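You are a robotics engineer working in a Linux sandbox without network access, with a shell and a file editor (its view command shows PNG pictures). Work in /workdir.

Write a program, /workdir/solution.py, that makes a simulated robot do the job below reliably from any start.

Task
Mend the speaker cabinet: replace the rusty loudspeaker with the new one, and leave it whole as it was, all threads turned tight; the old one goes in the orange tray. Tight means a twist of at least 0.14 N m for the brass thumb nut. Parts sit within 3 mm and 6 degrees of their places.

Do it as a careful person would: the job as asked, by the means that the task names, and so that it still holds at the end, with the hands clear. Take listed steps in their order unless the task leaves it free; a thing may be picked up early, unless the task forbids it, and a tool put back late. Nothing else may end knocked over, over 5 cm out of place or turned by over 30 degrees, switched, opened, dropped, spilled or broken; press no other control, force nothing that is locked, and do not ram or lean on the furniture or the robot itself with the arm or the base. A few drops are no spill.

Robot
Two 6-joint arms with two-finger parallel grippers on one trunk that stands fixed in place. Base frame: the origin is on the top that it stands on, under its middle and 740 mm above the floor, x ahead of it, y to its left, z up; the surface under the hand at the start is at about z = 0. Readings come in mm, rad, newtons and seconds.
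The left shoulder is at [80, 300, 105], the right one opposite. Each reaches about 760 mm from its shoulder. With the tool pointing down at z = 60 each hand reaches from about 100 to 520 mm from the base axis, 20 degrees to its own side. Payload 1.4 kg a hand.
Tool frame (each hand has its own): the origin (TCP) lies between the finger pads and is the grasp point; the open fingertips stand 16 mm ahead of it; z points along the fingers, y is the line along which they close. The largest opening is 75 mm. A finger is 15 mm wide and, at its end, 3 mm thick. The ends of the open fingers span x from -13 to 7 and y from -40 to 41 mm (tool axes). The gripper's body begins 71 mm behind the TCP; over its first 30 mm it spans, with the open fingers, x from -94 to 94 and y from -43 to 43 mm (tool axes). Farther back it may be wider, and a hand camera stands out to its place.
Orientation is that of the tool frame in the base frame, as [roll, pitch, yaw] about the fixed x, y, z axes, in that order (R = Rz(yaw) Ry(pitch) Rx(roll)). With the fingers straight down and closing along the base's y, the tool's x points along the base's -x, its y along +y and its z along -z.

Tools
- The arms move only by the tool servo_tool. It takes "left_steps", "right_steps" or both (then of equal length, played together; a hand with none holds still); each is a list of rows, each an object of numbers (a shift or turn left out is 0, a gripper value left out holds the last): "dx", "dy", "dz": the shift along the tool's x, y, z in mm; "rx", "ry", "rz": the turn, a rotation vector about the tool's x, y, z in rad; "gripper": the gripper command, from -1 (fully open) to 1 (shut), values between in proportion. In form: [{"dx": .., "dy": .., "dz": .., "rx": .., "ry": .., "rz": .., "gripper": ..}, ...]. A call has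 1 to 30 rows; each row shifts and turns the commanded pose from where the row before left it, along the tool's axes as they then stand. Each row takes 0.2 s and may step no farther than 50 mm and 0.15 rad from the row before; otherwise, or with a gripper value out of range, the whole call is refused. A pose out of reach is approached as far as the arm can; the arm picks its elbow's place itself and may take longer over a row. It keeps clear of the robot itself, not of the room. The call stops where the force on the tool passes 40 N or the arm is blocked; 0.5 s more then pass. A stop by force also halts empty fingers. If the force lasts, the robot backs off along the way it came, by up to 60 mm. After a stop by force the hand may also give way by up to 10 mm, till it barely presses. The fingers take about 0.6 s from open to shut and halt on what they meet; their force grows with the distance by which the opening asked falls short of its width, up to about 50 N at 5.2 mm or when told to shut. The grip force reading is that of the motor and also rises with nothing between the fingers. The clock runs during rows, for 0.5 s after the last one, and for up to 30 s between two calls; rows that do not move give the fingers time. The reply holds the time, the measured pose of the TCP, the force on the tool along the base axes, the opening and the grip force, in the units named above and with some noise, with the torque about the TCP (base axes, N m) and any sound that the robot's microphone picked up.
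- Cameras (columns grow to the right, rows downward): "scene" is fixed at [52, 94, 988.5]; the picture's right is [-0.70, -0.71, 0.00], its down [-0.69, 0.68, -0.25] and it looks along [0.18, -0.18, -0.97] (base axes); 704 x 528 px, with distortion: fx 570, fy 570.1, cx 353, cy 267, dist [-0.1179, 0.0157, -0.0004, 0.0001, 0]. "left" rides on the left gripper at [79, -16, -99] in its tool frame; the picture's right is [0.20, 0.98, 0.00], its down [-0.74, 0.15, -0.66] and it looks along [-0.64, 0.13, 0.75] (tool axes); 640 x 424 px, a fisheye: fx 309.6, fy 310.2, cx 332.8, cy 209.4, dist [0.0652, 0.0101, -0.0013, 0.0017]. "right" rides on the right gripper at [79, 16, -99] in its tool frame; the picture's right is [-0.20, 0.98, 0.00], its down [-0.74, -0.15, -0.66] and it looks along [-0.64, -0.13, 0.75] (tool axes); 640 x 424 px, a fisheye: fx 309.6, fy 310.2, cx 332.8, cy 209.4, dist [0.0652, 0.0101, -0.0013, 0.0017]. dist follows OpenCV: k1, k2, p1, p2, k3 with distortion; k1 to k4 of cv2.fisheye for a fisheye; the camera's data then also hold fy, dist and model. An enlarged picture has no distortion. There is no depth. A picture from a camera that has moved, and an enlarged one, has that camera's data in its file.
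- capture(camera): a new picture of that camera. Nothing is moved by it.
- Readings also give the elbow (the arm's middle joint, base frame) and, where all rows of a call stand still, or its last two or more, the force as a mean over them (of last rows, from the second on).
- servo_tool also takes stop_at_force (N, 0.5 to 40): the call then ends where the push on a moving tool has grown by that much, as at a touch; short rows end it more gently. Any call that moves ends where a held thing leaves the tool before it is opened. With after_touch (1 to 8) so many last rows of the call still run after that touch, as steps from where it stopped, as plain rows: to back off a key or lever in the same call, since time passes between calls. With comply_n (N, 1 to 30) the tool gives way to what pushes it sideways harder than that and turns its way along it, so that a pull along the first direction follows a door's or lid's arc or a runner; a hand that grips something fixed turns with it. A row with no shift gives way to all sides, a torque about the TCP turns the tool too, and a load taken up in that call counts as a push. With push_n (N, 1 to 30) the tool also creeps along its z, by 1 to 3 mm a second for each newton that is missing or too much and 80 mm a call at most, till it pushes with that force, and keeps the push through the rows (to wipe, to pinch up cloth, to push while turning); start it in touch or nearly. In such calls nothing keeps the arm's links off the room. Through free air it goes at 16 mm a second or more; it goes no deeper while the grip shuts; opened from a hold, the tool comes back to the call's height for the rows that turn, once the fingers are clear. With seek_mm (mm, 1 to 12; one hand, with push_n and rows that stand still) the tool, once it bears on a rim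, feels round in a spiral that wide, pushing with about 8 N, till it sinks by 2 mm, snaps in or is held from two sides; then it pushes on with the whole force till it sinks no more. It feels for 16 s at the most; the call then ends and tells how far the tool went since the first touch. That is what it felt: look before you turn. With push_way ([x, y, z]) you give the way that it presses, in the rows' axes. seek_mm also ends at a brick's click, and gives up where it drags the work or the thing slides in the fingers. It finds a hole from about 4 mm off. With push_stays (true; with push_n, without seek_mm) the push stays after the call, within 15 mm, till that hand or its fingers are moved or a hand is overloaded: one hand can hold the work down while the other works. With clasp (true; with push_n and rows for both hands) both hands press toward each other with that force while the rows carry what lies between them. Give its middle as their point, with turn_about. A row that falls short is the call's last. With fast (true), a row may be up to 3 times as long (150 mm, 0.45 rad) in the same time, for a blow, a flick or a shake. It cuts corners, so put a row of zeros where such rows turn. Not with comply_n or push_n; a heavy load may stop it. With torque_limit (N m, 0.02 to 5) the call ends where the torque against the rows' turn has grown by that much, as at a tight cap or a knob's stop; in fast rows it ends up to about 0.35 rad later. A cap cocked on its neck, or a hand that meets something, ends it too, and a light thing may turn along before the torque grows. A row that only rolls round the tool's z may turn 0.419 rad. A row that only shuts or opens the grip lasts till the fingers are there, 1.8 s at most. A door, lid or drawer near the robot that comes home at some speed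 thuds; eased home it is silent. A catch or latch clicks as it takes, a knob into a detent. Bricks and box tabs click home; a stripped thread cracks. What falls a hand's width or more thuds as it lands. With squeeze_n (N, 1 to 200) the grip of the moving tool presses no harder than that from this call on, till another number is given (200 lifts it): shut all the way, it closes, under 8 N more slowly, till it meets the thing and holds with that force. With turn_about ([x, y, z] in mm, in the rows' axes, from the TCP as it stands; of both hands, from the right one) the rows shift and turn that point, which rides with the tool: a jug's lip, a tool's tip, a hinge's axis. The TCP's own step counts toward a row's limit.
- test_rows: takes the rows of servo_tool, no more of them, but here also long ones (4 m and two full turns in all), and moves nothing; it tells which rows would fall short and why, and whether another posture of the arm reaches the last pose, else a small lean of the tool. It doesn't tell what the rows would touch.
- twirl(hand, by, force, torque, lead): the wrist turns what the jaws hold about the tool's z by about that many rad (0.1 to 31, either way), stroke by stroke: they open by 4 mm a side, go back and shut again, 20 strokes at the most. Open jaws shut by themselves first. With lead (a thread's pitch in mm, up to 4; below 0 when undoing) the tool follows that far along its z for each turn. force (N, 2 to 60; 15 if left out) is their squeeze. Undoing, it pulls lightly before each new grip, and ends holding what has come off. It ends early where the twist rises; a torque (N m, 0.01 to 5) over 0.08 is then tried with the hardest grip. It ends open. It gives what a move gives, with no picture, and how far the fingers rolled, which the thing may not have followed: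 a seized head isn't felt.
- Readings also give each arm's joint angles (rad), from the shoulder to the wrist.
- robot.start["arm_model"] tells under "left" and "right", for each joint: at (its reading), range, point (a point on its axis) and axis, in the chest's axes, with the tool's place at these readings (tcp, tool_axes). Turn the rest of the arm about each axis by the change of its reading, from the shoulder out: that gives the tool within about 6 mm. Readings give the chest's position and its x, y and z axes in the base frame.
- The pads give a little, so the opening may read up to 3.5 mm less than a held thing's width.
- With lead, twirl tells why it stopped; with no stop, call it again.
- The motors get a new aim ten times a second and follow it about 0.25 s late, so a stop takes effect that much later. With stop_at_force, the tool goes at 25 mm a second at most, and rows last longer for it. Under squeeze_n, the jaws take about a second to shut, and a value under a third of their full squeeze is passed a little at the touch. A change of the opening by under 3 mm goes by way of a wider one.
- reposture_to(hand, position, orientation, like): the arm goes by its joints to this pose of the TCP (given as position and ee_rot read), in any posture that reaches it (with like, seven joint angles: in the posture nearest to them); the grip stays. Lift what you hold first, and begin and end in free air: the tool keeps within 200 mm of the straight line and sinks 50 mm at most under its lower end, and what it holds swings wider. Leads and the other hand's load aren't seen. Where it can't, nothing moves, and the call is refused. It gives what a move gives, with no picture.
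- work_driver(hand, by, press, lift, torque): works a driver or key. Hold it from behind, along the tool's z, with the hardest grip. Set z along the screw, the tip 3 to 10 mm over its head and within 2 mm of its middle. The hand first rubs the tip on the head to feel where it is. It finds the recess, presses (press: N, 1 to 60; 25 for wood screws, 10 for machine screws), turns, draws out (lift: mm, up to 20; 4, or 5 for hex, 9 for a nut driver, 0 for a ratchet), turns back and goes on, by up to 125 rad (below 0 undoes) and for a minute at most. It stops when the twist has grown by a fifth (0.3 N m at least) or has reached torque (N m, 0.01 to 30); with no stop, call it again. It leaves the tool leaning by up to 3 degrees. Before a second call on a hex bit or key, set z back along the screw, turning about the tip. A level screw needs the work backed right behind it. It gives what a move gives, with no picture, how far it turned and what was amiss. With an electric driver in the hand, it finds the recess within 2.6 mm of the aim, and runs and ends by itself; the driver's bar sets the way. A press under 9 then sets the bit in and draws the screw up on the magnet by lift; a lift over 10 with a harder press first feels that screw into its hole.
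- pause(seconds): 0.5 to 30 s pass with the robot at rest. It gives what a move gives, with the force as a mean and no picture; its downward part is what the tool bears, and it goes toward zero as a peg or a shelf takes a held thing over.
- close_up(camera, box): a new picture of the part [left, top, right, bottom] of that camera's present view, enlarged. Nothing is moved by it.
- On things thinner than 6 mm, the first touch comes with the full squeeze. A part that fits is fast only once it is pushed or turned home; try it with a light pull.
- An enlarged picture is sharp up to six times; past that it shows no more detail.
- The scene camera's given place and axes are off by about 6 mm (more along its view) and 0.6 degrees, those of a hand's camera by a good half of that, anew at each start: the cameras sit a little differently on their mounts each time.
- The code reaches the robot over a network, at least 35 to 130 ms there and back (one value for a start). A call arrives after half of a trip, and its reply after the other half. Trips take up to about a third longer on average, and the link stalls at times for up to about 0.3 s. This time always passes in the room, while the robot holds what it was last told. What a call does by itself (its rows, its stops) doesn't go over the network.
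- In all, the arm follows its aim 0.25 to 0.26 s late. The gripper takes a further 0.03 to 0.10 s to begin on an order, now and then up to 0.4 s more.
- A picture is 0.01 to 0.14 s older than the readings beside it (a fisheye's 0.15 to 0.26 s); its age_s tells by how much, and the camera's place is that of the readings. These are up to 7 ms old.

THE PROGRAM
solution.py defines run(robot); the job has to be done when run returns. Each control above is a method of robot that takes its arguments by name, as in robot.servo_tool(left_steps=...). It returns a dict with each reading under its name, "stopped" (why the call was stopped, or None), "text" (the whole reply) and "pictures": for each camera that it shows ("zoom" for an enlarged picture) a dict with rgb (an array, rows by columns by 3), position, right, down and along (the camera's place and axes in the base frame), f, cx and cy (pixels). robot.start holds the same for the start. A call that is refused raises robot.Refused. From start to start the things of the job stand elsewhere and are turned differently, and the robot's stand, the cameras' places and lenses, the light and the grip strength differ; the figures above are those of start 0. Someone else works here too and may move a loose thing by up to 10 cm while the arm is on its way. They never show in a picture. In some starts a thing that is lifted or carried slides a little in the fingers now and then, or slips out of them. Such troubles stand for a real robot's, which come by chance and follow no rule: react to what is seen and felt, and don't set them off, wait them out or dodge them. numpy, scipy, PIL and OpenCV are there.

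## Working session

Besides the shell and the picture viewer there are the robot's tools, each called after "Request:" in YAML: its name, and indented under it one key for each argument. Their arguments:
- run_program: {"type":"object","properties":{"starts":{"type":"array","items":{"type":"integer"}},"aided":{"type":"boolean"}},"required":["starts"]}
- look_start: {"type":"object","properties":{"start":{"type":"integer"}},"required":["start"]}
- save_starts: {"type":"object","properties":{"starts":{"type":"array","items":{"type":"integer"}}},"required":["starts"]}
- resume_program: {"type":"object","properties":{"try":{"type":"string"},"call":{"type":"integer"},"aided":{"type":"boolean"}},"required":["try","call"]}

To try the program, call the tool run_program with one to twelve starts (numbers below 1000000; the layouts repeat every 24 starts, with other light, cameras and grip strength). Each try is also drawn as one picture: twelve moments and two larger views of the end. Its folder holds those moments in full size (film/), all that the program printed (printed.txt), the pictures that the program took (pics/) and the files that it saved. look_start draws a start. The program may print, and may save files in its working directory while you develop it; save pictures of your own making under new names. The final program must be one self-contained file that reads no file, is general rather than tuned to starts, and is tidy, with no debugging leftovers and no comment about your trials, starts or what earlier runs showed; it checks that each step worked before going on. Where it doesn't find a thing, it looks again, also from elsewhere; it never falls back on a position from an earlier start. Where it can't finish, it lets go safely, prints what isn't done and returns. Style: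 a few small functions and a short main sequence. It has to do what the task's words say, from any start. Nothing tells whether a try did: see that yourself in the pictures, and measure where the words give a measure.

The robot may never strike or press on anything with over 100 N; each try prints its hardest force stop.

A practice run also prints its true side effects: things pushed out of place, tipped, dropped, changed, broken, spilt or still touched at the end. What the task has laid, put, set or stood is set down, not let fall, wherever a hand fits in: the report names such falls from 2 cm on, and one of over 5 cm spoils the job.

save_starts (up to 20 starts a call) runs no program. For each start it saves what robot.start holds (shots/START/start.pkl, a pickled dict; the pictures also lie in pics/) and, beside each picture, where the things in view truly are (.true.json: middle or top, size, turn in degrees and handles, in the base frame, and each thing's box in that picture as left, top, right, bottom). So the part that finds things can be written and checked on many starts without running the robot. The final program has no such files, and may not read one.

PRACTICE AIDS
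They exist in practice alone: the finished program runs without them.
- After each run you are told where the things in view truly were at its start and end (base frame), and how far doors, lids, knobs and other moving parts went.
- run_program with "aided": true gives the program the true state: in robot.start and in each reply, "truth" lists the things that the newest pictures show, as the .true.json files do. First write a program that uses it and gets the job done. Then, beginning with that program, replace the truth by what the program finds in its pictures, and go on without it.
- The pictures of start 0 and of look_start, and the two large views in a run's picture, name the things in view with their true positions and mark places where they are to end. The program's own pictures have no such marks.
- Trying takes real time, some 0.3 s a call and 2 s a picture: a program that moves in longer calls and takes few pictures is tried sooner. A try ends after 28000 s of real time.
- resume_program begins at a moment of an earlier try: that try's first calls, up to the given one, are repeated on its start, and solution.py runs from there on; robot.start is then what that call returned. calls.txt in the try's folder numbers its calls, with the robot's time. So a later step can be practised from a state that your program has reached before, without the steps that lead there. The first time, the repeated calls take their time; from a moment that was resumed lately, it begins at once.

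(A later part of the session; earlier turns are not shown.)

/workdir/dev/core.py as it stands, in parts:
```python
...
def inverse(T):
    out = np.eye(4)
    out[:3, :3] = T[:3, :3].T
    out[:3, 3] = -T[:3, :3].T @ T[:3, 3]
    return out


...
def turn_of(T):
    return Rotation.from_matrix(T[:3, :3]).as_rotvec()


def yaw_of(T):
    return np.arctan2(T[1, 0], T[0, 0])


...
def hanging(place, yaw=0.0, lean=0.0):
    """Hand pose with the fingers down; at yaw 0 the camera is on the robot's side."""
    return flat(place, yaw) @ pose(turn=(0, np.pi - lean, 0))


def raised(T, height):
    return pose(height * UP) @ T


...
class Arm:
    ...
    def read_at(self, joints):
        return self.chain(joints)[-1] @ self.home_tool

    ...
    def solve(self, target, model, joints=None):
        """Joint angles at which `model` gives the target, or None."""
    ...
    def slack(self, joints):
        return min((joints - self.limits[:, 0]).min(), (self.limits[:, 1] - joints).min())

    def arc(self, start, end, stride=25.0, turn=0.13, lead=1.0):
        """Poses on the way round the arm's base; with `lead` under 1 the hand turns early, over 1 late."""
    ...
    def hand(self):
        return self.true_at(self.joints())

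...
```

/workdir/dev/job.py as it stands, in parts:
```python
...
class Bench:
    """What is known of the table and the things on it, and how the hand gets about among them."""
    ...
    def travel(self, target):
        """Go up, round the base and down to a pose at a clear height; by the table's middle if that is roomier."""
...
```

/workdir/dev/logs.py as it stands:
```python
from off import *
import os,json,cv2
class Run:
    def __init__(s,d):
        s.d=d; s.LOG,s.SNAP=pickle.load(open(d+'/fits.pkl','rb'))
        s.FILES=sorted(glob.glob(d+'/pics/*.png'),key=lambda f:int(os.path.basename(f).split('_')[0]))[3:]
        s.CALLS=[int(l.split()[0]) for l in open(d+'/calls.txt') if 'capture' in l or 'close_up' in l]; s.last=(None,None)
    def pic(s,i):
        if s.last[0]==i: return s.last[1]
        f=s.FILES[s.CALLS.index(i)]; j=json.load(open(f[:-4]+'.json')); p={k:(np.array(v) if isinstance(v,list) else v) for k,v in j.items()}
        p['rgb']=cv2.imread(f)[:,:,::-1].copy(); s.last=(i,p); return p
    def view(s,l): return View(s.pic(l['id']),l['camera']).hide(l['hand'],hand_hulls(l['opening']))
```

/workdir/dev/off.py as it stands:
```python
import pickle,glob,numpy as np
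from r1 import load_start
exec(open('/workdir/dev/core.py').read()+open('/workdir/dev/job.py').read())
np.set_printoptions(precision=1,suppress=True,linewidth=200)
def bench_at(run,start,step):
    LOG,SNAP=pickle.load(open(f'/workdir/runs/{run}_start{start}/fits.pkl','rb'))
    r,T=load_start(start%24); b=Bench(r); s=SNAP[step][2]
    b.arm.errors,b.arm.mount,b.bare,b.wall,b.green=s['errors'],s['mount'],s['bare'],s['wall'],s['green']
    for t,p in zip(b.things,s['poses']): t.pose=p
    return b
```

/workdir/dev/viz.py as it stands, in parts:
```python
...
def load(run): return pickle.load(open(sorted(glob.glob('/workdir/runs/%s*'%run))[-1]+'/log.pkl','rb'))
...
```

```bash
cd /workdir/dev; cat viz.py | head -40; python3 - <<'E'
from logs import *
R=Run('/workdir/runs/032_start116')
for l in R.LOG:
    if 826<=l['id']<=872 and l['outline'] in('cabinet_outline','nut_outline'):
        f=l['frame']; print(l['id'],l['outline'][:3],'hand',l['hand'][:3,3],round(np.degrees(yaw_of(l['hand']))),'w',l['opening'],'guess',l['guess'][:3,3],'fit',f[:3,3],np.degrees(turn_of(f)),round(l['score'],2))
E
sed -n 826,846p ../runs/032_start116/calls.txt | tr '\n' ';'
```

```text
from core import *
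import pickle,glob
np.set_printoptions(precision=2,suppress=True,linewidth=200)
def load(run): return pickle.load(open(sorted(glob.glob('/workdir/runs/%s*'%run))[-1]+'/log.pkl','rb'))
def view_of(l): return View(l['pic'],l['camera']).hide(l['hand'],hand_hulls(l['opening']))
def draw(v,f,outline,im=None,s=1,reach=4):
    if im is None:
        im=v.pic['rgb'][:,:,::-1].copy();im[v.clear==0]=im[v.clear==0]*.7+[40,0,0]
        im=cv2.resize(im,None,fx=s,fy=s)
    o=outline(apply(inverse(f),v.camera[:3,3]));q,n,w,sh=v.edges(f,o,reach);at=v.pixels(o[:,:3],f);m=((at-q)*n).sum(1)
    for u,a,b,c in zip(at,w,m,sh):
        if abs(u).max()<3000: cv2.circle(im,tuple(np.int32(((u+.5)*s-.5)*8)),9,(255,0,0) if not c else (0,255,0) if a>.3 and abs(b)<1.2 else (0,0,255),-1,cv2.LINE_AA,3)
    return im
def sheet(ims,n=3,W=640):
    ims=[cv2.resize(i,None,fx=W/i.shape[1],fy=W/i.shape[1],interpolation=cv2.INTER_AREA) for i in ims]
    h=max(i.shape[0] for i in ims);ims=[np.pad(i,((0,h-i.shape[0]),(0,W-i.shape[1]),(0,0))) for i in ims];n=min(n,len(ims));ims+=[ims[0]*0]*(-len(ims)%n)
    cv2.imwrite('/workdir/v/b.png',np.vstack([np.hstack(ims[k:k+n]) for k in range(0,len(ims),n)]))
829 cab hand [ 332.8 -248.8   74.6] -90 w 34.6 guess [ 330.  -189.8    0. ] fit [ 330.6 -189.7   -0.5] [  0.3  -0.7 -87.3] 0.81
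829 cab hand [ 332.8 -248.8   74.6] -90 w 34.6 guess [ 330.  -189.8    0. ] fit [ 330.6 -189.7   -0.5] [  0.3  -0.7 -87.3] 0.81
829 nut hand [ 332.8 -248.8   74.6] -90 w 34.6 guess [ 332.7 -249.4   58.3] fit [ 333.5 -249.7   58.4] [  0.2  -0.7 -87.3] 0.88
835 cab hand [ 336.3 -245.5   72.3] -91 w 34.0 guess [ 330.6 -189.7    0. ] fit [ 326.7 -194.4   -3.1] [ -0.7  -2.1 -87.3] 0.78
835 cab hand [ 336.3 -245.5   72.3] -91 w 34.0 guess [ 330.6 -189.7    0. ] fit [ 329.  -191.     2.1] [ -0.7  -0.3 -87.2] 0.34
835 nut hand [ 336.3 -245.5   72.3] -91 w 34.0 guess [ 328.6 -252.5   57.4] fit [ 331.  -253.5   55.2] [ -0.8  -2.  -87.3] 0.75
843 cab hand [ 328.8 -255.    69.8] -90 w 34.0 guess [ 326.7 -194.4    0. ] fit [ 330.5 -197.     0.8] [ -0.2   0.4 -88. ] 0.66
843 cab hand [ 328.8 -255.    69.8] -90 w 34.0 guess [ 326.7 -194.4    0. ] fit [ 325.9 -193.2    0.5] [  0.4  -0.2 -89.1] 0.1
843 nut hand [ 328.8 -255.    69.8] -90 w 34.0 guess [ 333.  -257.1   57. ] fit [ 332.6 -257.1   57.1] [ -0.2   0.4 -88. ] 0.3
847 cab hand [ 333.6 -258.   117.3] -171 w 74.9 guess [ 330.5 -197.     0. ] fit [ 332.3 -191.7    0.3] [  0.   -0.3 -89.1] 0.84
847 cab hand [ 333.6 -258.   117.3] -171 w 74.9 guess [ 330.5 -197.     0. ] fit [ 334.  -192.4   -2.8] [  1.9  -1.2 -88.4] 0.64
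847 nut hand [ 333.6 -258.   117.3] -171 w 74.9 guess [ 335.5 -252.6   58.2] fit [ 333.8 -251.3   58.2] [ -0.   -0.1 -89.1] 0.95
847 nut hand [ 333.6 -258.   117.3] -171 w 74.9 guess [ 335.5 -252.6   58.2] fit [ 333.8 -251.3   58.2] [ -0.   -0.1 -89.1] 0.94
851 cab hand [ 333.6 -252.3   98.5] -90 w 34.0 guess [ 332.3 -191.7    0. ] fit [ 332.2 -191.     0.1] [  0.1  -0.3 -88.9] 0.76
851 cab hand [ 333.6 -252.3   98.5] -90 w 34.0 guess [ 332.3 -191.7    0. ] fit [ 332.2 -191.     0. ] [  0.1  -0.3 -88.9] 0.76
853 cab hand [ 334.8 -250.7   76.5] -89 w 34.0 guess [ 332.2 -191.     0. ] fit [ 332.5 -190.4   -0.4] [  0.3  -0.3 -89. ] 0.82
853 cab hand [ 334.8 -250.7   76.5] -89 w 34.0 guess [ 332.2 -191.     0. ] fit [ 332.5 -190.4   -0.4] [  0.3  -0.3 -89. ] 0.82
853 nut hand [ 334.8 -250.7   76.5] -89 w 34.0 guess [ 333.1 -250.4   57.3] fit [ 333.6 -250.2   57.4] [  0.3  -0.3 -89. ] 0.83
859 cab hand [ 359.2 -234.4   73. ] -89 w 33.3 guess [ 332.5 -190.4    0. ] fit [ 329.7 -194.5    0.3] [ -0.8  -0.3 -88.8] 0.89
859 cab hand [ 359.2 -234.4   73. ] -89 w 33.3 guess [ 332.5 -190.4    0. ] fit [ 331.3 -190.1   -2.8] [ -0.5  -0.2 -88.8] 0.42
859 nut hand [ 359.2 -234.4   73. ] -89 w 33.3 guess [ 331.3 -253.7   58.9] fit [ 331.1 -254.4   59.9] [ -0.8  -0.3 -88.8] 0.74
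869 cab hand [ 330.7 -254.6  114.8] 144 w 74.9 guess [ 329.7 -194.5    0. ] fit [ 328.2 -197.5    0.9] [ -0.7   0.1 -86.5] 0.08
869 cab hand [ 330.7 -254.6  114.8] 144 w 74.9 guess [ 329.7 -194.5    0. ] fit [ 328.7 -195.4   -0. ] [ -0.    0.2 -87.7] 0.05
869 nut hand [ 330.7 -254.6  114.8] 144 w 74.9 guess [ 331.1 -254.4   58.2] fit [ 331.8 -255.    58.2] [  0.   -0.  -88.8] 0.27
869 nut hand [ 330.7 -254.6  114.8] 144 w 74.9 guess [ 331.1 -254.4   58.2] fit [ 331.8 -255.    58.2] [  0.   -0.  -88.8] 0.27
869 nut hand [ 330.7 -254.6  114.8] 144 w 74.9 guess [ 296.6 -267.9   58.2] fit [ 297.  -267.8   58.2] [ -0.   -0.1 -88.8] 0.74
871 cab hand [ 297.7 -267.2  115.5] 142 w 74.9 guess [ 329.7 -194.5    0. ] fit [ 328.4 -196.1   -0.3] [ -0.3   0.1 -86.9] 0.09
871 cab hand [ 297.7 -267.2  115.5] 142 w 74.9 guess [ 329.7 -194.5    0. ] fit [ 329.2 -196.4   -0.2] [  0.2   0.3 -86.8] 0.1
871 nut hand [ 297.7 -267.2  115.5] 142 w 74.9 guess [ 297.  -267.8   58.2] fit [ 296.9 -267.8   58.2] [ -0.   -0.1 -88.8] 0.81
871 nut hand [ 297.7 -267.2  115.5] 142 w 74.9 guess [ 297.  -267.8   58.2] fit [ 296.9 -267.8   58.2] [ -0.   -0.1 -88.8] 0.81
826 1002.8 s servo_tool;827 1004.4 s servo_tool;828 1006.6 s servo_tool;829 1006.7 s capture;830 1007.5 s servo_tool;831 1009.1 s servo_tool;832 1012.3 s servo_tool;833 1013.9 s servo_tool;834 1016.1 s servo_tool;835 1016.2 s capture;836 1017.1 s servo_tool;837 1017.9 s servo_tool;838 1018.7 s servo_tool;839 1020.1 s servo_tool;840 1021.1 s servo_tool;841 1022.7 s servo_tool;842 1023.5 s servo_tool;843 1023.6 s capture;844 1025.1 s servo_tool;845 1026.5 s servo_tool;846 1029.7 s servo_tool;
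```

```bash
cd /workdir/dev; cat > o20.py <<'E'
from logs import *
import sys
for d in sorted(glob.glob('/workdir/runs/03[02]_*')):
    LOG,SNAP=pickle.load(open(d+'/fits.pkl','rb'))
    out=[]
    for l in LOG:
        if l['outline']=='nut_outline' and abs(l['opening']-34)<1.5 and 66<l['hand'][2,3]<88 and l['guess'][2,3]>50:
            e=l['hand'][:3,3]-l['frame'][:3,3]-[0,0,17.5]
            out.append((l['id'],e))
    E=np.array([e for _,e in out]); n=np.linalg.norm(E[:,:2],axis=1)
    print(d[-12:],len(E),'xy pct',np.percentile(n,[50,90,100]).round(1),'z',np.percentile(E[:,2],[0,50,100]).round(1),[(out[k][0],E[k].round(1).tolist()) for k in np.where(n>3.5)[0]][:6])
E
python3 o20.py
```

```text
030_start100 42 xy pct [1.5 3.  3.9] z [-2.1 -0.   2.6] [(288, [1.1, -3.6, 0.2]), (343, [-3.0, -2.5, -1.3]), (343, [-2.9, -2.5, -1.3])]
030_start101 80 xy pct [1.5 2.7 3.9] z [-3.4 -0.2  2.5] [(260, [-2.0, -3.4, -1.6])]
030_start102 72 xy pct [1.2 2.9 4.1] z [-2.  -0.1  2.3] [(235, [3.3, -2.4, -0.9]), (252, [2.9, -2.5, -0.2]), (695, [-0.1, 3.6, -1.7])]
030_start103 80 xy pct [1.7 2.9 3.4] z [-2.7 -0.1  2. ] []
030_start104 72 xy pct [1.3 2.3 4.3] z [-1.9  0.2  3.8] [(753, [-1.1, -4.2, -0.6])]
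030_start105 72 xy pct [1.4 2.5 3.5] z [-1.8 -0.   1.6] [(216, [-2.0, -2.9, -0.5])]
030_start106 74 xy pct [1.6 3.3 4.3] z [-2.1 -0.1  3.3] [(215, [-2.2, -3.4, -0.1]), (247, [-2.9, -2.4, 0.0]), (261, [-3.7, -2.1, -0.1]), (275, [-2.4, -3.3, -0.2]), (727, [4.2, -0.1, -1.0]), (760, [1.8, 3.1, -1.6])]
030_start107 78 xy pct [1.6 3.  4. ] z [-2.3 -0.3  4.5] [(57, [3.0, -2.0, -1.1]), (66, [-0.0, 3.8, 0.1]), (228, [-2.5, -3.1, -0.7]), (274, [-1.3, -3.7, -0.7])]
030_start108 76 xy pct [1.5 2.7 5.3] z [-3.5 -0.2  2.8] [(81, [-3.2, 1.6, 1.2]), (108, [-5.3, 0.0, 2.2]), (280, [0.5, -4.7, 1.2]), (592, [3.4, -1.3, -1.2]), (802, [3.9, 0.0, 0.9])]
030_start109 72 xy pct [1.7 2.9 3.7] z [-3.1  0.4  1.9] [(338, [-3.6, 0.8, -1.0]), (338, [-3.6, 0.8, -1.0])]
030_start110 74 xy pct [1.1 2.7 4.1] z [-3.1 -0.   3.9] [(215, [4.0, -0.9, 1.0]), (254, [1.9, -3.2, -3.1]), (268, [1.7, -3.5, -2.2])]
030_start111 87 xy pct [ 1.5  3.1 54.5] z [-3.8 -0.3  4.6] [(179, [46.4, 28.7, 0.1]), (247, [1.1, -4.0, -3.0]), (295, [0.8, -3.6, 0.8]), (309, [2.8, -2.7, -1.1]), (328, [1.2, -3.9, -2.6]), (645, [2.9, 2.7, -1.3])]
032_start112 72 xy pct [1.5 3.1 4.2] z [-3.3 -0.   3. ] [(116, [3.8, -0.6, -0.6]), (250, [2.1, -2.9, -0.2]), (269, [2.1, -2.9, 0.2]), (293, [3.8, -1.9, 0.4])]
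032_start113 72 xy pct [1.5 2.6 3.6] z [-1.8  0.3  2.1] [(580, [2.6, 2.5, 0.7])]
032_start114 80 xy pct [1.5 3.  4.6] z [-2.9 -0.3  2.2] [(247, [-0.0, -4.6, 0.9]), (266, [-0.4, -3.7, 0.0]), (730, [3.7, 1.3, -1.4]), (758, [3.4, 1.8, -2.9]), (776, [3.4, 1.1, -0.7])]
032_start115 42 xy pct [1.5 2.7 3.7] z [-2.3  1.   3.1] [(302, [-0.6, -3.6, -0.7])]
032_start116 79 xy pct [ 1.3  3.3 34.4] z [-4.8 -0.4  4.4] [(259, [0.8, -3.6, -0.4]), (293, [-0.5, -3.6, 0.3]), (640, [-0.5, 3.6, -2.1]), (780, [1.7, 3.1, -3.5]), (835, [5.2, 8.0, -0.4]), (843, [-3.7, 2.1, -4.8])]
032_start117 82 xy pct [  1.4   3.  118.3] z [-1.9 -0.1  2.2] [(167, [-4.9, 118.2, 0.9]), (227, [1.8, -3.4, 1.3]), (241, [1.1, -3.5, 0.5])]
032_start118 74 xy pct [1.4 2.8 3.7] z [-1.8  0.   3.5] [(766, [3.4, 1.4, -1.5])]
032_start119 85 xy pct [  1.3   3.  118.4] z [-2.5 -0.4  2.2] [(178, [-11.3, 117.8, -2.0]), (182, [-11.3, 116.7, -0.9]), (275, [-0.3, -3.8, -1.5]), (282, [3.4, -2.2, -1.0]), (296, [1.4, -3.5, -0.5])]
032_start120 76 xy pct [ 1.2  2.6 10.1] z [-3.4 -0.5  2.4] [(55, [9.6, -1.8, -1.1]), (63, [-8.4, -5.6, -2.9]), (278, [2.5, -2.7, -0.7]), (285, [2.3, -3.0, -0.0])]
032_start121 77 xy pct [1.6 3.3 4.1] z [-2.1 -0.2  2.3] [(235, [-2.6, -2.4, 0.3]), (244, [-2.7, -2.9, -0.4]), (270, [-2.7, -2.6, -2.0]), (282, [-2.5, -3.0, -0.2]), (293, [-2.2, -3.5, -0.8])]
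032_start122 76 xy pct [1.4 2.8 3.4] z [-2.2  0.   3.2] []
032_start123 74 xy pct [1.5 2.8 4.1] z [-2.5 -0.2  3.6] [(223, [1.3, -3.5, 0.4]), (270, [3.7, -1.7, -0.1]), (276, [1.6, -3.3, -0.6])]
```

```bash
cd /workdir/dev; sed -n 28,50p ../runs/032_start120/trace.txt | cut -c1-210; python3 - <<'E'
from logs import *
ims=[]
for s,ids in ((116,(829,835,843,859)),(120,(55,63))):
    R=Run('/workdir/runs/032_start%d'%s)
    for i in ids:
        im=R.pic(i)['rgb'][:,:,::-1].copy()[60:330,150:520]; im=cv2.resize(im,None,fx=1.5,fy=1.5); cv2.putText(im,'%d %d'%(s,i),(5,20),0,.7,(0,255,255),2); ims.append(im)
cv2.imwrite('/workdir/v/b.png',np.vstack([np.hstack(ims[:3]),np.hstack(ims[3:])]))
E
```

```text
  45.2   37    < spot tray  260 =  [0.12, 0.04, 0.78, 0.64, 0.75, 0.69] [282.3  94.5   1.   91.1] 
  48.0   38    < travel [ 275.8   25.6  115.  -123.5] = None [-3.17 -0.86  0.65] 
  48.0   39    < spot tray  150 =  [1.0, 1.0] [280.9  92.5   2.   90.7] 
  48.0   39  < survey = None wall -444.0 green [0.12 0.2 ]
  48.0   39  ===== take_off nut -60.0
  48.0   39  > find nut
  51.4   42   < travel [ 275.5  -45.9  115.  -130.3] = None [-0.58  1.47  1.04] 
  51.4   43   < spot cabinet  0 =  [0.8, 0.8] [ 288.4 -104.1    0.7  -77.4] 
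  51.4   43   < spot nut  150 =  [0.77, 0.77] [275.6 -45.8  58.2 -77.4] 
  56.0   45   < travel [275.3 -45.4  75.7 149.6] = None [-0.05  0.56 -0.33] 
  56.8   47    < spot cabinet  =  [0.93, 0.93] [ 287.7 -104.9   -0.2  -77.8] 
  56.8   47   < line_up cabinet [ -60.     0.    97.1 -133. ] 1.5 = None [ 0.08 -0.61 -2.47  0.01 -0.02 -0.49]
  60.4   51  < take_nut nut -60.0 -1.4 50 = 57.62 [0.93, 0.93, 0.88] [-60.53  -0.81  75.03] [ 288.3 -104.2   -0.4  -77.6] 
  63.0   52  < stroke -60.0 -1.4 1.4 2.5 = None F [3.0, 4.3, 3.2] Mz -0.01 w 20.5 
  70.2   59  < take_nut nut -60.0 -1.4 30 = 57.78 [0.89, 0.18, 0.84] [-61.64  -1.68  75.33] [ 280.1 -102.5    0.4  -79.6] 
  72.8   60  < stroke -60.0 -1.4 1.4 2.5 = None F [5.1, -0.3, -2.2] Mz -0.07 w 20.8 
  76.4   63  ! take_nut the thumb nut doesn't show on its stud
  76.4   63  > find nut
  82.1   66   < travel [ 275.6  -38.9  115.  -129.5] = None [ 0.26  1.1  -1.23] 
  82.1   67   < spot cabinet  0 =  [0.73, 0.27, 0.26, 0.8, 0.43] [ 287.5 -103.2    0.6  -77.2] 
  82.1   67   < spot nut  150 =  [0.81, 0.81] [275.  -44.4  58.2 -77.2] 
  87.6   69   < travel [274.1 -44.5  75.7 149.8] = None [0.36 0.57 1.  ] 
  88.4   71    < spot cabinet  =  [0.93, 0.93] [ 288.3 -105.     0.7  -77.5] 
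```

View /workdir/v/b.png

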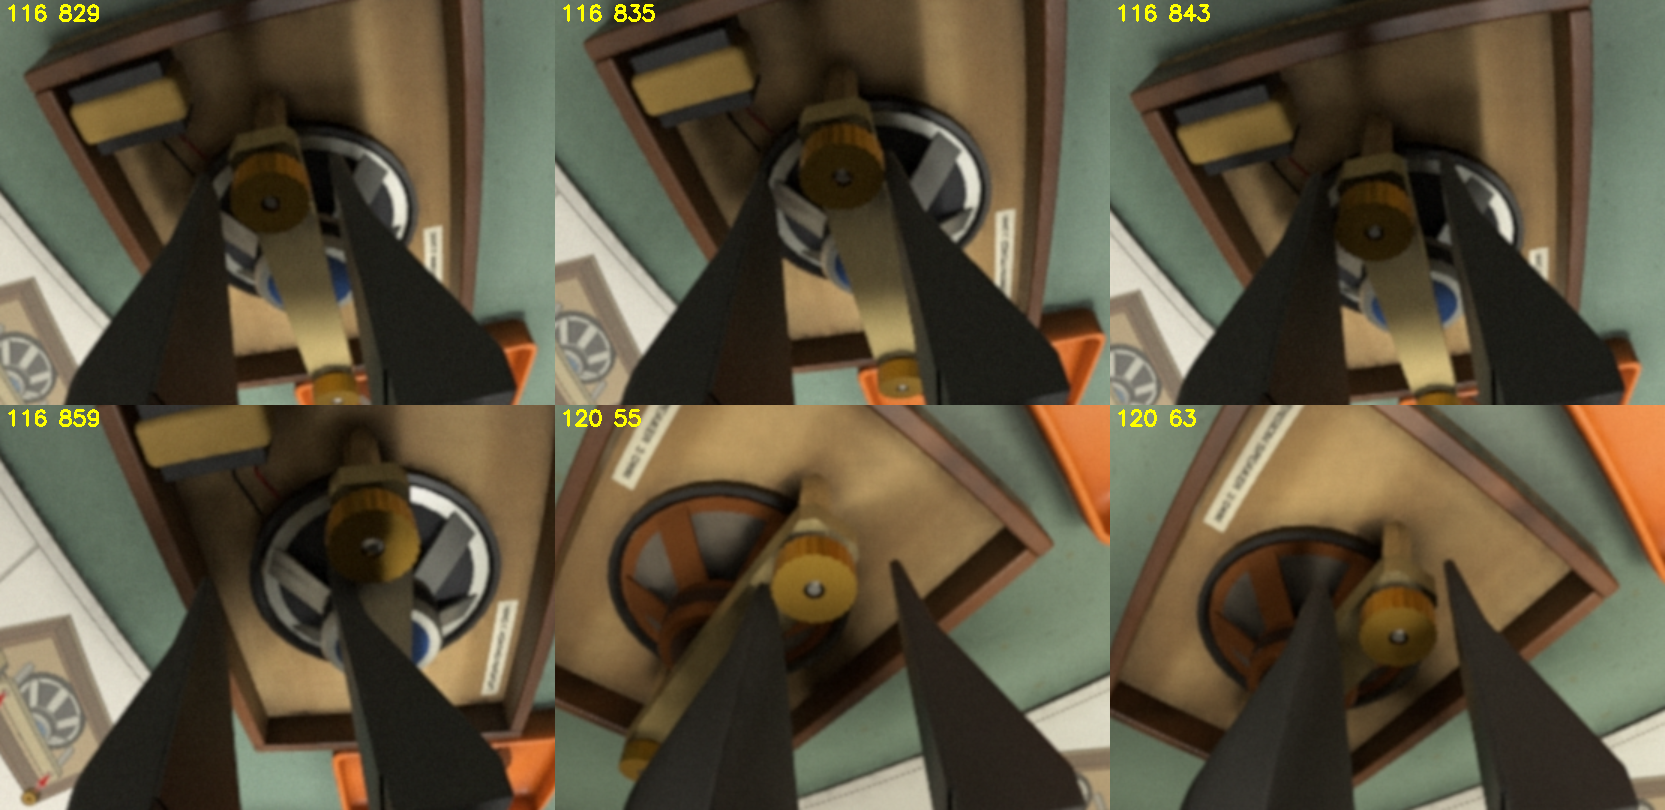

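```bash
cd /workdir; grep -v "^.\{12\} *\* " runs/032_start115/trace.txt | grep -n "" | sed -n '/===== bring bar/,$p' | grep -v "spot bar  =" | cut -c1-220 | head -60; grep "\* " runs/032_start115/trace.txt | cut -c1-200 | awk '{$1="";$2=""; print}' | cut -c1-150 | sort | uniq -c | sort -rn | head; grep "parking" runs/032_start115/trace.txt | head -5
```

```text
267: 610.8  479  ===== bring bar Place[ 0.   0.  49.3  0. ]
268: 610.8  479  > find bar
269: 618.4  482   < travel [ 155.3 -153.1  115.  -122.9] = None [ 0.11  0.5  -0.06] 
270: 618.4  483   < spot bar  150 =  [0.69, 0.68] [ 154.4 -154.2    0.2  -93.7] 
271: 618.4  483  < choose_grasp bar Place[ 0.   0.  49.3  0. ] = [ 0.  -0.  17.5 -0. ] skew 0.00 hand z [ 0.  0. -1.] y [-1.    0.07  0.  ] room 24
272: 618.4  483  > pick bar [ 0.  -0.  17.5 -0. ]
273: 622.8  485   < travel [ 154.4 -154.2   17.7  -93.7] = None [-0.44 -1.77 -1.28] 
276: 626.3  488   ! line_up the clamp bar isn't where it was
277: 626.3  488  ! pick the clamp bar isn't where it was
278: 626.3  488  > find bar
279: 632.5  491   < travel [ 155.2 -153.9  115.  -123.1] = None [ 0.15 -0.48 -0.63] 
280: 632.5  492   < spot bar  150 =  [0.0, 0.0, 0.79, 0.36, 0.48, 0.37, 0.56, 0.37, 0.3, 0.3] [  70.9 -159.9   -0.3  -90.4] 
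281: 635.3  493   < travel [  70.9 -159.9  115.   -94.4] = None [-0.71 -1.38  0.42] 
282: 635.3  494   < spot bar  150 =  [0.81, 0.82] [  71.4 -161.5    0.6  -90.5] 
283: 635.3  494  < choose_grasp bar Place[ 0.   0.  49.3  0. ] = [-2.3  0.  17.3 -0. ] skew 0.20 hand z [-0.   -0.2  -0.98] y [-1.    0.01  0.  ] room 1
284: 635.3  494  > pick bar [-2.3  0.  17.3 -0. ]
285: 640.2  496   < travel [  71.4 -159.2   17.9  -90.5] = None [ 0.76  0.37 -0.16] 
295: 650.2  513   ! line_up the hand doesn't get to the clamp bar
296: 650.2  513  ! pick the hand doesn't get to the clamp bar
297: 650.2  513  > find bar
298: 656.3  516   < travel [  71.8 -161.6  115.  -140.7] = None [-0.03  0.01  0.15] 
299: 656.3  517   < spot bar  150 =  [0.73, 0.73] [  71.4 -161.2    0.8  -90.4] 
300: 656.3  517  < choose_grasp bar Place[ 0.   0.  49.3  0. ] = [-23.7  -0.   17.4  -0. ] skew 0.79 hand z [ 0.   0.1 -1. ] y [-1.    0.01  0.  ] room 1
301: 656.3  517  > pick bar [-23.7  -0.   17.4  -0. ]
302: 661.5  519   < travel [  71.6 -137.5   18.2  -90.4] = None [-0.76  2.01 -0.  ] 
312: 670.4  536   ! line_up the hand doesn't get to the clamp bar
313: 670.4  536  ! pick the hand doesn't get to the clamp bar
314: 670.4  536  > find bar
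315: 677.4  539   < travel [  70.5 -159.3  115.   -48.4] = None [-1.34 -0.9  -0.78] 
316: 677.4  540   < spot bar  150 =  [0.62, 0.68] [  70.1 -160.8    0.4  -90.4] 
317: 677.4  540  < choose_grasp bar Place[ 0.   0.  49.3  0. ] = [-23.7  -0.   17.4  -0. ] skew 0.79 hand z [ 0.   0.1 -1. ] y [-1.    0.01  0.  ] room 2
318: 677.4  540  > pick bar [-23.7  -0.   17.4  -0. ]
319: 684.3  542   < travel [  70.3 -137.1   17.8  -90.4] = None [0.87 0.29 0.44] 
329: 693.2  559   ! line_up the hand doesn't get to the clamp bar
330: 693.2  559  ! pick the hand doesn't get to the clamp bar
331: 693.2  559  > find bar
332: 698.0  562   < travel [  71.4 -158.9  115.  -117.5] = None [-0.95 -1.13  0.93] 
333: 698.0  563   < spot bar  150 =  [0.59, 0.61, 0.59, 0.32, 0.35, 0.46, 0.41, 0.36, 0.25, 0.38] [  71.5 -161.1    0.5  -90.7] 
334: 698.0  563  < choose_grasp bar Place[ 0.   0.  49.3  0. ] = [-2.3  0.  17.3 -0. ] skew 0.20 hand z [-0.   -0.2  -0.98] y [-1.    0.01  0.  ] room 1
335: 698.0  563  > pick bar [-2.3  0.  17.3 -0. ]
336: 703.8  565   < travel [  71.5 -158.8   17.8  -90.7] = None [1.19 0.3  0.72] 
346: 713.7  582   < line_up bar [-2.3  0.  33.3 -0. ] 2 = None [-0.02  1.49 -2.97  0.43 -0.12 -0.23]
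355: 721.2  598   ! line_up the hand doesn't get to the clamp bar
356: 721.2  598  ! pick the hand doesn't get to the clamp bar
357: 721.2  598  > find bar
358: 726.6  601   < travel [  71.4 -161.4  115.   -71.8] = None [-0.24 -0.   -0.28] 
359: 726.6  602   < spot bar  150 =  [0.8, 0.8] [  71.  -161.8    1.3  -90.6] 
360: 726.6  602  < choose_grasp bar Place[ 0.   0.  49.3  0. ] = [20.4  0.  16.8 -0. ] skew 0.92 hand z [-0.   -0.39 -0.92] y [-1.    0.01  0.  ] room 0
361: 726.6  602  > pick bar [20.4  0.  16.8 -0. ]
362: 732.8  604   < travel [  70.8 -182.2   18.1  -90.6] = None [-1.2  -1.58  0.81] 
372: 741.4  621   ! line_up the hand doesn't get to the clamp bar
373: 741.4  621  ! pick the hand doesn't get to the clamp bar
374: 741.4  621  > find bar
375: 747.2  624   < travel [  71.1 -161.9  115.  -163.3] = None [ 0.37 -0.45 -0.79] 
376: 747.2  625   < spot bar  150 =  [0.76, 0.76] [  70.9 -161.6    0.5  -90.4] 
377: 747.2  625  < choose_grasp bar Place[ 0.   0.  49.3  0. ] = [-2.3  0.  17.3 -0. ] skew 0.20 hand z [-0.   -0.2  -0.98] y [-1.    0.01  0.  ] room -2
378: 747.2  625  > pick bar [-2.3  0.  17.3 -0. ]
379: 753.5  627   < travel [  70.9 -159.3   17.7  -90.4] = None [ 1.54 -0.32  0.37] 
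389: 763.2  644   ! line_up the hand doesn't get to the clamp bar
390: 763.2  644  ! pick the hand doesn't get to the clamp bar
     22   * ["right hand out of reach, approached as far as the arm can: row 1 (row 1: the arm would meet the robot's body; short by 8.0 mm and 0.0 rad)"] [0.
     12   * ["right hand out of reach, approached as far as the arm can: row 1 (row 1: the arm would meet the robot's body; short by 9.0 mm and 0.0 rad)"] [0.
      8   * ["right hand out of reach, approached as far as the arm can: row 1 (row 1: the arm would meet the robot's body; short by 4.0 mm and 0.0 rad)"] [-0
      8   * ["right hand out of reach, approached as far as the arm can: row 1 (row 1: the arm would meet the robot's body; short by 10.0 mm and 0.0 rad)"] [0
      7   * ["right hand out of reach, approached as far as the arm can: row 1 (row 1: the arm would meet the robot's body; short by 9.0 mm and 0.0 rad)"] [-0
      7   * ["right hand out of reach, approached as far as the arm can: row 1 (row 1: the arm would meet the robot's body; short by 4.0 mm and 0.0 rad)"] [0.
      6   * ["right hand out of reach, approached as far as the arm can: row 1 (row 1: the arm would meet the robot's body; short by 10.0 mm and 0.0 rad)"] [-
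      5   * ["right hand out of reach, approached as far as the arm can: row 1 (row 1: the arm would meet the robot's body; short by 8.0 mm and 0.0 rad)"] [-0
      4   * ["right hand out of reach, approached as far as the arm can: row 1 (row 1: the arm would meet the robot's body; short by 5.0 mm and 0.017 rad)"] [
      4   * ["right hand out of reach, approached as far as the arm can: row 1 (row 1: the arm would meet the robot's body; short by 3.0 mm and 0.0 rad)"] [0.
 243.9  175  < parking nut = Place[ 264.  -448.     0.   -94.8] 
 443.2  323  < parking nut = Place[ 324.  -452.     0.   -94.2] 
 477.2  357  < parking bar = Place[ 156.  -152.     0.   -93.7] 
```

View /workdir/runs/032_start115/film.png

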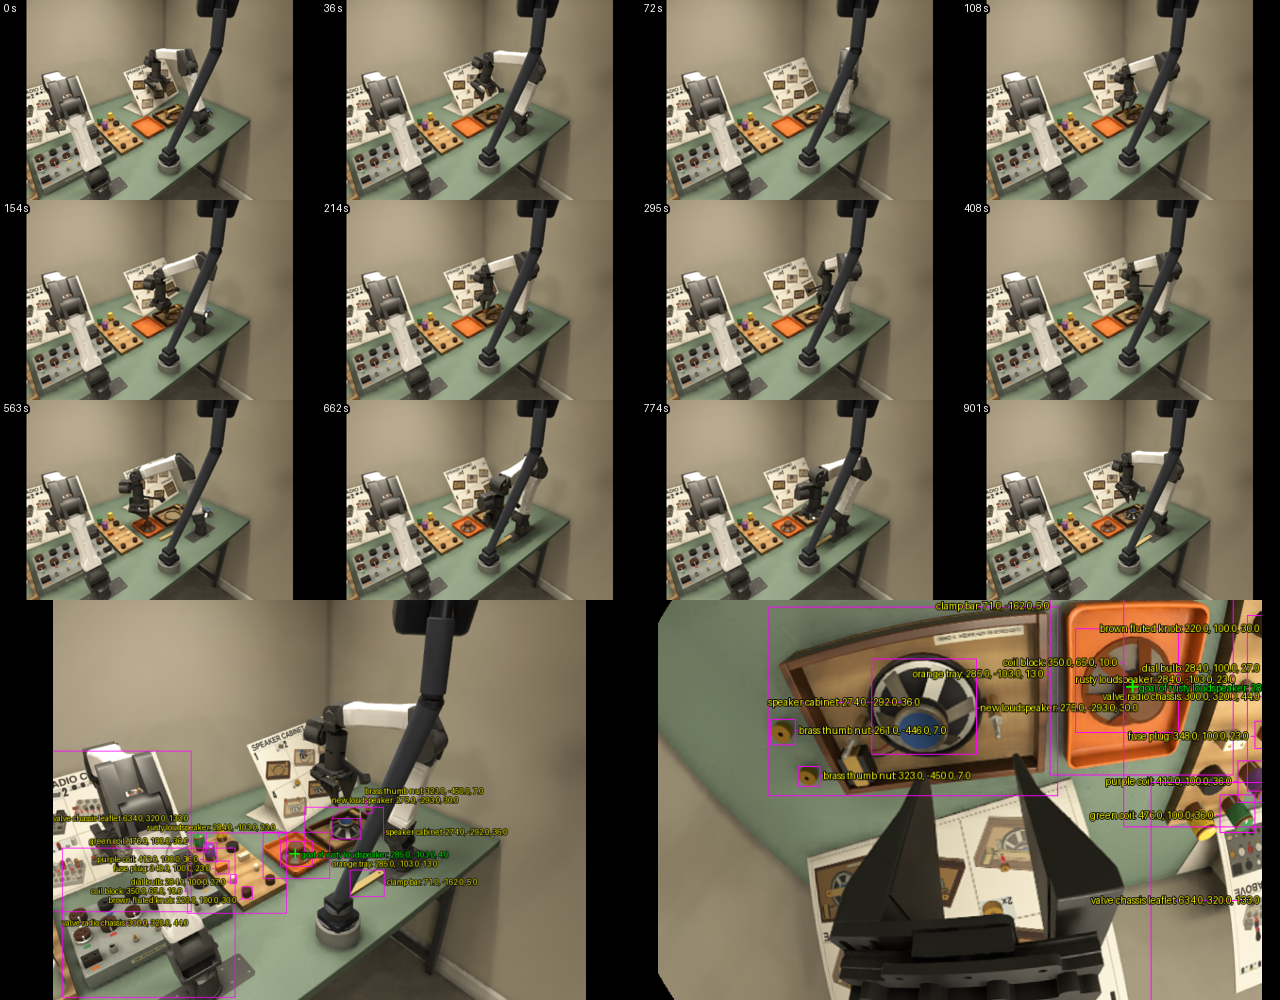

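```bash
cd /workdir/dev; cat > p1.py <<'E'

import pickle
def rows_to(arm, poses):
    joints, rows = arm.joints(), []
    last = arm.read_at(joints)
    for target in poses:
        step, last = inverse(last) @ target, target
        rows.append(dict(zip(("dx", "dy", "dz", "rx", "ry", "rz"), map(float, np.r_[step[:3, 3], turn_of(step)]))))
    return rows
def run(robot):
    b = Bench(robot); arm = b.arm
    b.travel(hanging((170, -200, 140), 0.7, 0))
    for t in (hanging((200, -200, 30), 0.7), hanging((71, -137, 18), 1.57, 0.1), hanging((71, -182, 18), 1.57, -0.39), hanging((120, -300, 18), 0)):
        r = robot.test_rows(right_steps=rows_to(arm, [raised(t, 100), t]))
        print({k: v for k, v in r.items() if k != 'pictures'})
    rng = np.random.default_rng(1); out = []
    while len(out) < 1200:
        be = rng.uniform(-1.2, 1.9) if rng.random() < 0.3 else rng.uniform(0.9, 1.9); r = rng.uniform(70, 260)
        at = arm.pivots[0, :2] + r * np.array([np.cos(be), np.sin(be)])
        h = hanging((*at, rng.choice([17, 17, 37, 100, 120])), be + rng.uniform(-2, 2), rng.choice([0, 0, 0.2, 0.42, 0.75, -0.2, -0.4]))
        q = arm.solve(h, arm.true_at)
        if q is None or arm.slack(q) < 0.02: continue
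        room = b.room(h, 40) + 2 * abs(q[5])
        if room < -35 or (room > 24.9 and rng.random() < 0.7): continue
        try: r = robot.test_rows(right_steps=rows_to(arm, arm.arc(arm.hand(), h, 200, 1.0)))
        except robot.Refused as e: continue
        out.append((h, q, room, r['text']))
    pickle.dump(out, open('probe.pkl', 'wb'))
E
./mk core.py job.py p1.py; cp ../solution.py /tmp/p1_solution.py
```

```text
(no output)
```

Request:
run_program:
  starts: [19]
  aided: true

```text
start 19: the program ran to its end; ended at 181 s after 1205 calls; force stops 0; side effects: none; picture: runs/033_start19/film.png
truly, at the start (base frame, mm): speaker cabinet middle [273.0, -292.0, 36.0], turned -93.0 degrees; new loudspeaker middle [152.0, -484.0, 19.0], turned -124.0 degrees; clamp bar middle [273.0, -292.0, 53.0], turned -93.0 degrees; brass thumb nut middle [276.0, -232.0, 64.0], turned -93.0 degrees; brass thumb nut middle [269.0, -352.0, 64.0], turned -93.0 degrees; rusty loudspeaker middle [273.0, -292.0, 30.0], turned -93.0 degrees; orange tray top [285.0, -103.0, 4.0], turned -90.0 degrees; valve radio chassis middle [300.0, 320.0, 44.0], turned -90.0 degrees; loudspeaker leaflet middle [534.0, -340.0, 133.0], turned -78.0 degrees; purple coil middle [412.0, 100.0, 36.0], turned -80.0 degrees; fuse plug middle [348.0, 100.0, 23.0], turned -90.0 degrees; green coil middle [476.0, 100.0, 36.0], turned -65.0 degrees; valve chassis leaflet middle [634.0, 320.0, 133.0], turned -90.0 degrees; dial bulb middle [284.0, 100.0, 27.0], turned -90.0 degrees; orange tray middle [285.0, -103.0, 13.0], turned -90.0 degrees; coil block middle [350.0, 65.0, 10.0], turned -90.0 degrees
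truly, at the end (base frame, mm): speaker cabinet middle [273.0, -292.0, 36.0], turned -93.0 degrees; new loudspeaker middle [152.0, -484.0, 19.0], turned -124.0 degrees; clamp bar middle [273.0, -292.0, 53.0], turned -93.0 degrees; brass thumb nut middle [276.0, -232.0, 64.0], turned -93.0 degrees; brass thumb nut middle [269.0, -352.0, 64.0], turned -93.0 degrees; rusty loudspeaker middle [273.0, -292.0, 30.0], turned -93.0 degrees; orange tray top [285.0, -103.0, 4.0], turned -90.0 degrees; valve radio chassis middle [300.0, 320.0, 44.0], turned -90.0 degrees; orange tray middle [285.0, -103.0, 13.0], turned -90.0 degrees; purple coil middle [412.0, 100.0, 36.0], turned -80.0 degrees; fuse plug middle [348.0, 100.0, 23.0], turned -90.0 degrees; green coil middle [476.0, 100.0, 36.0], turned -65.0 degrees; valve chassis leaflet middle [634.0, 320.0, 133.0], turned -90.0 degrees; dial bulb middle [284.0, 100.0, 27.0], turned -90.0 degrees; brown fluted knob middle [220.0, 30.0, 30.0], turned -90.0 degrees; coil block middle [350.0, 65.0, 10.0], turned -90.0 degrees
d meet the robot's body; short by 15.0 mm and 0.087 rad; no clear posture reaches the last pose from here)", 'right hand would fall short': "row 1, 2 (row 1: the arm would meet the robot's body; short by 15.0 mm and 0.087 rad; no clear posture reaches the last pose from here)", 'truth': [{'name': 'speaker cabinet', 'centre': [273.0, -292.0, 36.0], 'size': [210.0, 150.0, 71.0], 'yaw': -93.0, 'tilt': 0, 'foot_top_z': [0.0, 71.0]}, {'name': 'new loudspeaker', 'centre': [152.0, -484.0, 19.0], 'size': [92.0, 92.0, 38.0], 'yaw': -124.0, 'tilt': 0, 'foot_top_z': [0.0, 38.0]}, {'name': 'clamp bar', 'centre': [273.0, -292.0, 53.0], 'size': [142.0, 20.0, 9.0], 'yaw': -93.0, 'tilt': 0, 'foot_top_z': [49.0, 58.0]}, {'name':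 'brass thumb nut', 'centre': [276.0, -232.0, 64.0], 'size': [22.0, 22.0, 13.0], 'yaw': -93.0, 'tilt': 0, 'foot_top_z': [58.0, 71.0]}, {'name': 'brass thumb nut', 'centre': [269.0, -352.0, 64.0], 'size': [22.0, 22.0, 13.0], 'yaw': -93.0, 'tilt': 0, 'foot_top_z': [58.0, 71.0]}, {'name': 'rusty loudspeaker', 'centre': [273.0, -292.0, 30.0], 'size': [92.0, 92.0, 38.0], 'yaw': -93.0, 'tilt': 0, 'foot_top_z': [11.0, 49.0]}, {'name': 'orange tray', 'top': [285.0, -103.0, 4.0], 'size': [120.0, 150.0], 'yaw': -90.0}, {'name': 'valve radio chassis', 'centre': [300.0, 320.0, 44.0], 'size': [330.0, 210.0, 88.0], 'yaw': -90.0, 'tilt': 0, 'foot_top_z': [0.0, 88.0]}, {'name': 'orange tray', 'centre': [285.0, -103.0, 13.0], 'size': [128.0, 160.0, 25.0], 'yaw': -90.0, 'tilt': 0, 'foot_top_z': [0.0, 25.0]}, {'name': 'purple coil', 'centre': [412.0, 100.0, 36.0], 'size': [31.0, 31.0, 61.0], 'yaw': -80.0, 'tilt': 0, 'foot_top_z': [5.0, 66.0]}, {'name': 'fuse plug', 'centre': [348.0, 100.0, 23.0], 'size': [32.0, 16.0, 35.0], 'yaw': -90.0, 'tilt': 0, 'foot_top_z': [5.0, 40.0]}, {'name': 'green coil', 'centre': [476.0, 100.0, 36.0], 'size': [31.0, 31.0, 61.0], 'yaw': -65.0, 'tilt': 0, 'foot_top_z': [5.0, 66.0]}, {'name': 'valve chassis leaflet', 'centre': [634.0, 320.0, 133.0], 'size': [420.0, 193.0, 265.0], 'yaw': -90.0, 'tilt': 0, 'foot_top_z': [0.0, 265.0]}, {'name': 'dial bulb', 'centre': [284.0, 100.0, 27.0], 'size': [15.0, 15.0, 32.0], 'yaw': -90.0, 'tilt': 0, 'foot_top_z': [11.0, 43.0]}, {'name': 'brown fluted knob', 'centre': [220.0, 30.0, 30.0], 'size': [26.0, 26.0, 19.0], 'yaw': -90.0, 'tilt': 0, 'foot_top_z': [20.0, 39.0]}, {'name': 'coil block', 'centre': [350.0, 65.0, 10.0], 'size': [130.0, 316.0, 20.0], 'yaw': -90.0, 'tilt': 0, 'foot_top_z': [0.0, 20.0]}]}
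```

```bash
cd /workdir; sed 's/, .truth.: .*//' runs/033_start19/printed.txt | cut -c1-500 | head; cd dev; cat > o21.py <<'E'
from off import *
import re,collections
P=pickle.load(open('/workdir/runs/033_start19/probe.pkl','rb'))
print(collections.Counter(re.sub(r'[\d.]+(, [\d.]+)*','N',t.split('\n')[-1] if 0 else t)[:260] for *_,t in P).most_common(12))
E
python3 o21.py
```

```text
{'stopped': None, 'text': 'every row is in reach', 'every row is in reach': ''
{'stopped': None, 'text': "right hand would fall short: row 2 (row 2: the arm would meet the robot's body; short by 43.0 mm and 0.0 rad; no clear posture reaches the last pose from here; it does with the tool turned by [-0.262, 0.0, 0.0] rad about the base axes)", 'right hand would fall short': "row 2 (row 2: the arm would meet the robot's body; short by 43.0 mm and 0.0 rad; no clear posture reaches the last pose from here; it does with the tool turned by [-0.262, 0.0, 0.0] rad about the base ax
{'stopped': None, 'text': "right hand would fall short: row 2 (row 2: the arm would meet the robot's body; short by 52.0 mm and 0.0 rad; no clear posture reaches the last pose from here; it does with the tool turned by [-0.262, 0.0, 0.0] rad about the base axes)", 'right hand would fall short': "row 2 (row 2: the arm would meet the robot's body; short by 52.0 mm and 0.0 rad; no clear posture reaches the last pose from here; it does with the tool turned by [-0.262, 0.0, 0.0] rad about the base ax
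{'stopped': None, 'text': "right hand would fall short: row 1, 2 (row 1: the arm would meet the robot's body; short by 15.0 mm and 0.087 rad; no clear posture reaches the last pose from here)", 'right hand would fall short': "row 1, 2 (row 1: the arm would meet the robot's body; short by 15.0 mm and 0.087 rad; no clear posture reaches the last pose from here)"
[('every row is in reach', 572), ("right hand would fall short: row N (row N: the arm would meet the robot's body; short by N mm and N rad; no clear posture reaches the last pose from here)", 345), ("right hand would fall short: row N (row N: the arm would meet the robot's body; short by N mm and N rad; no clear posture reaches the last pose from here; it does with the tool turned by [-N, -N] rad about the base axes)", 62), ("right hand would fall short: row N (row N: the arm would meet the robot's body; short by N mm and N rad; no clear posture reaches the last pose from here; it does with the tool turned by [N] rad about the base axes)", 58), ("right hand would fall short: row N (row N: the arm would meet the robot's body; short by N mm and N rad; no clear posture reaches the last pose from here; it does with the tool turned by [-N] rad about the base axes)", 55), ("right hand would fall short: row N (row N: the arm would meet the robot's body; short by N mm and N rad; no clear posture reaches the last pose from here; it does with the tool turned by [N, -N] rad about the base axes)", 38), ("right hand would fall short: row N (row N: the arm would meet the robot's body; short by N mm and N rad; no clear posture reaches the last pose from here; it does with the tool turned by [-N, -N, -N] rad about the base axes)", 35), ("right hand would fall short: row N (row N: the arm would meet the robot's body; short by N mm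 and N rad; another posture of the arm reaches the last pose)", 24), ("right hand would fall short: row N (row N: the arm would meet the robot's body; short by N mm and N rad; no clear posture reaches the last pose from here; it does with the tool turned by [N, -N, -N] rad about the base axes)", 11)]
```

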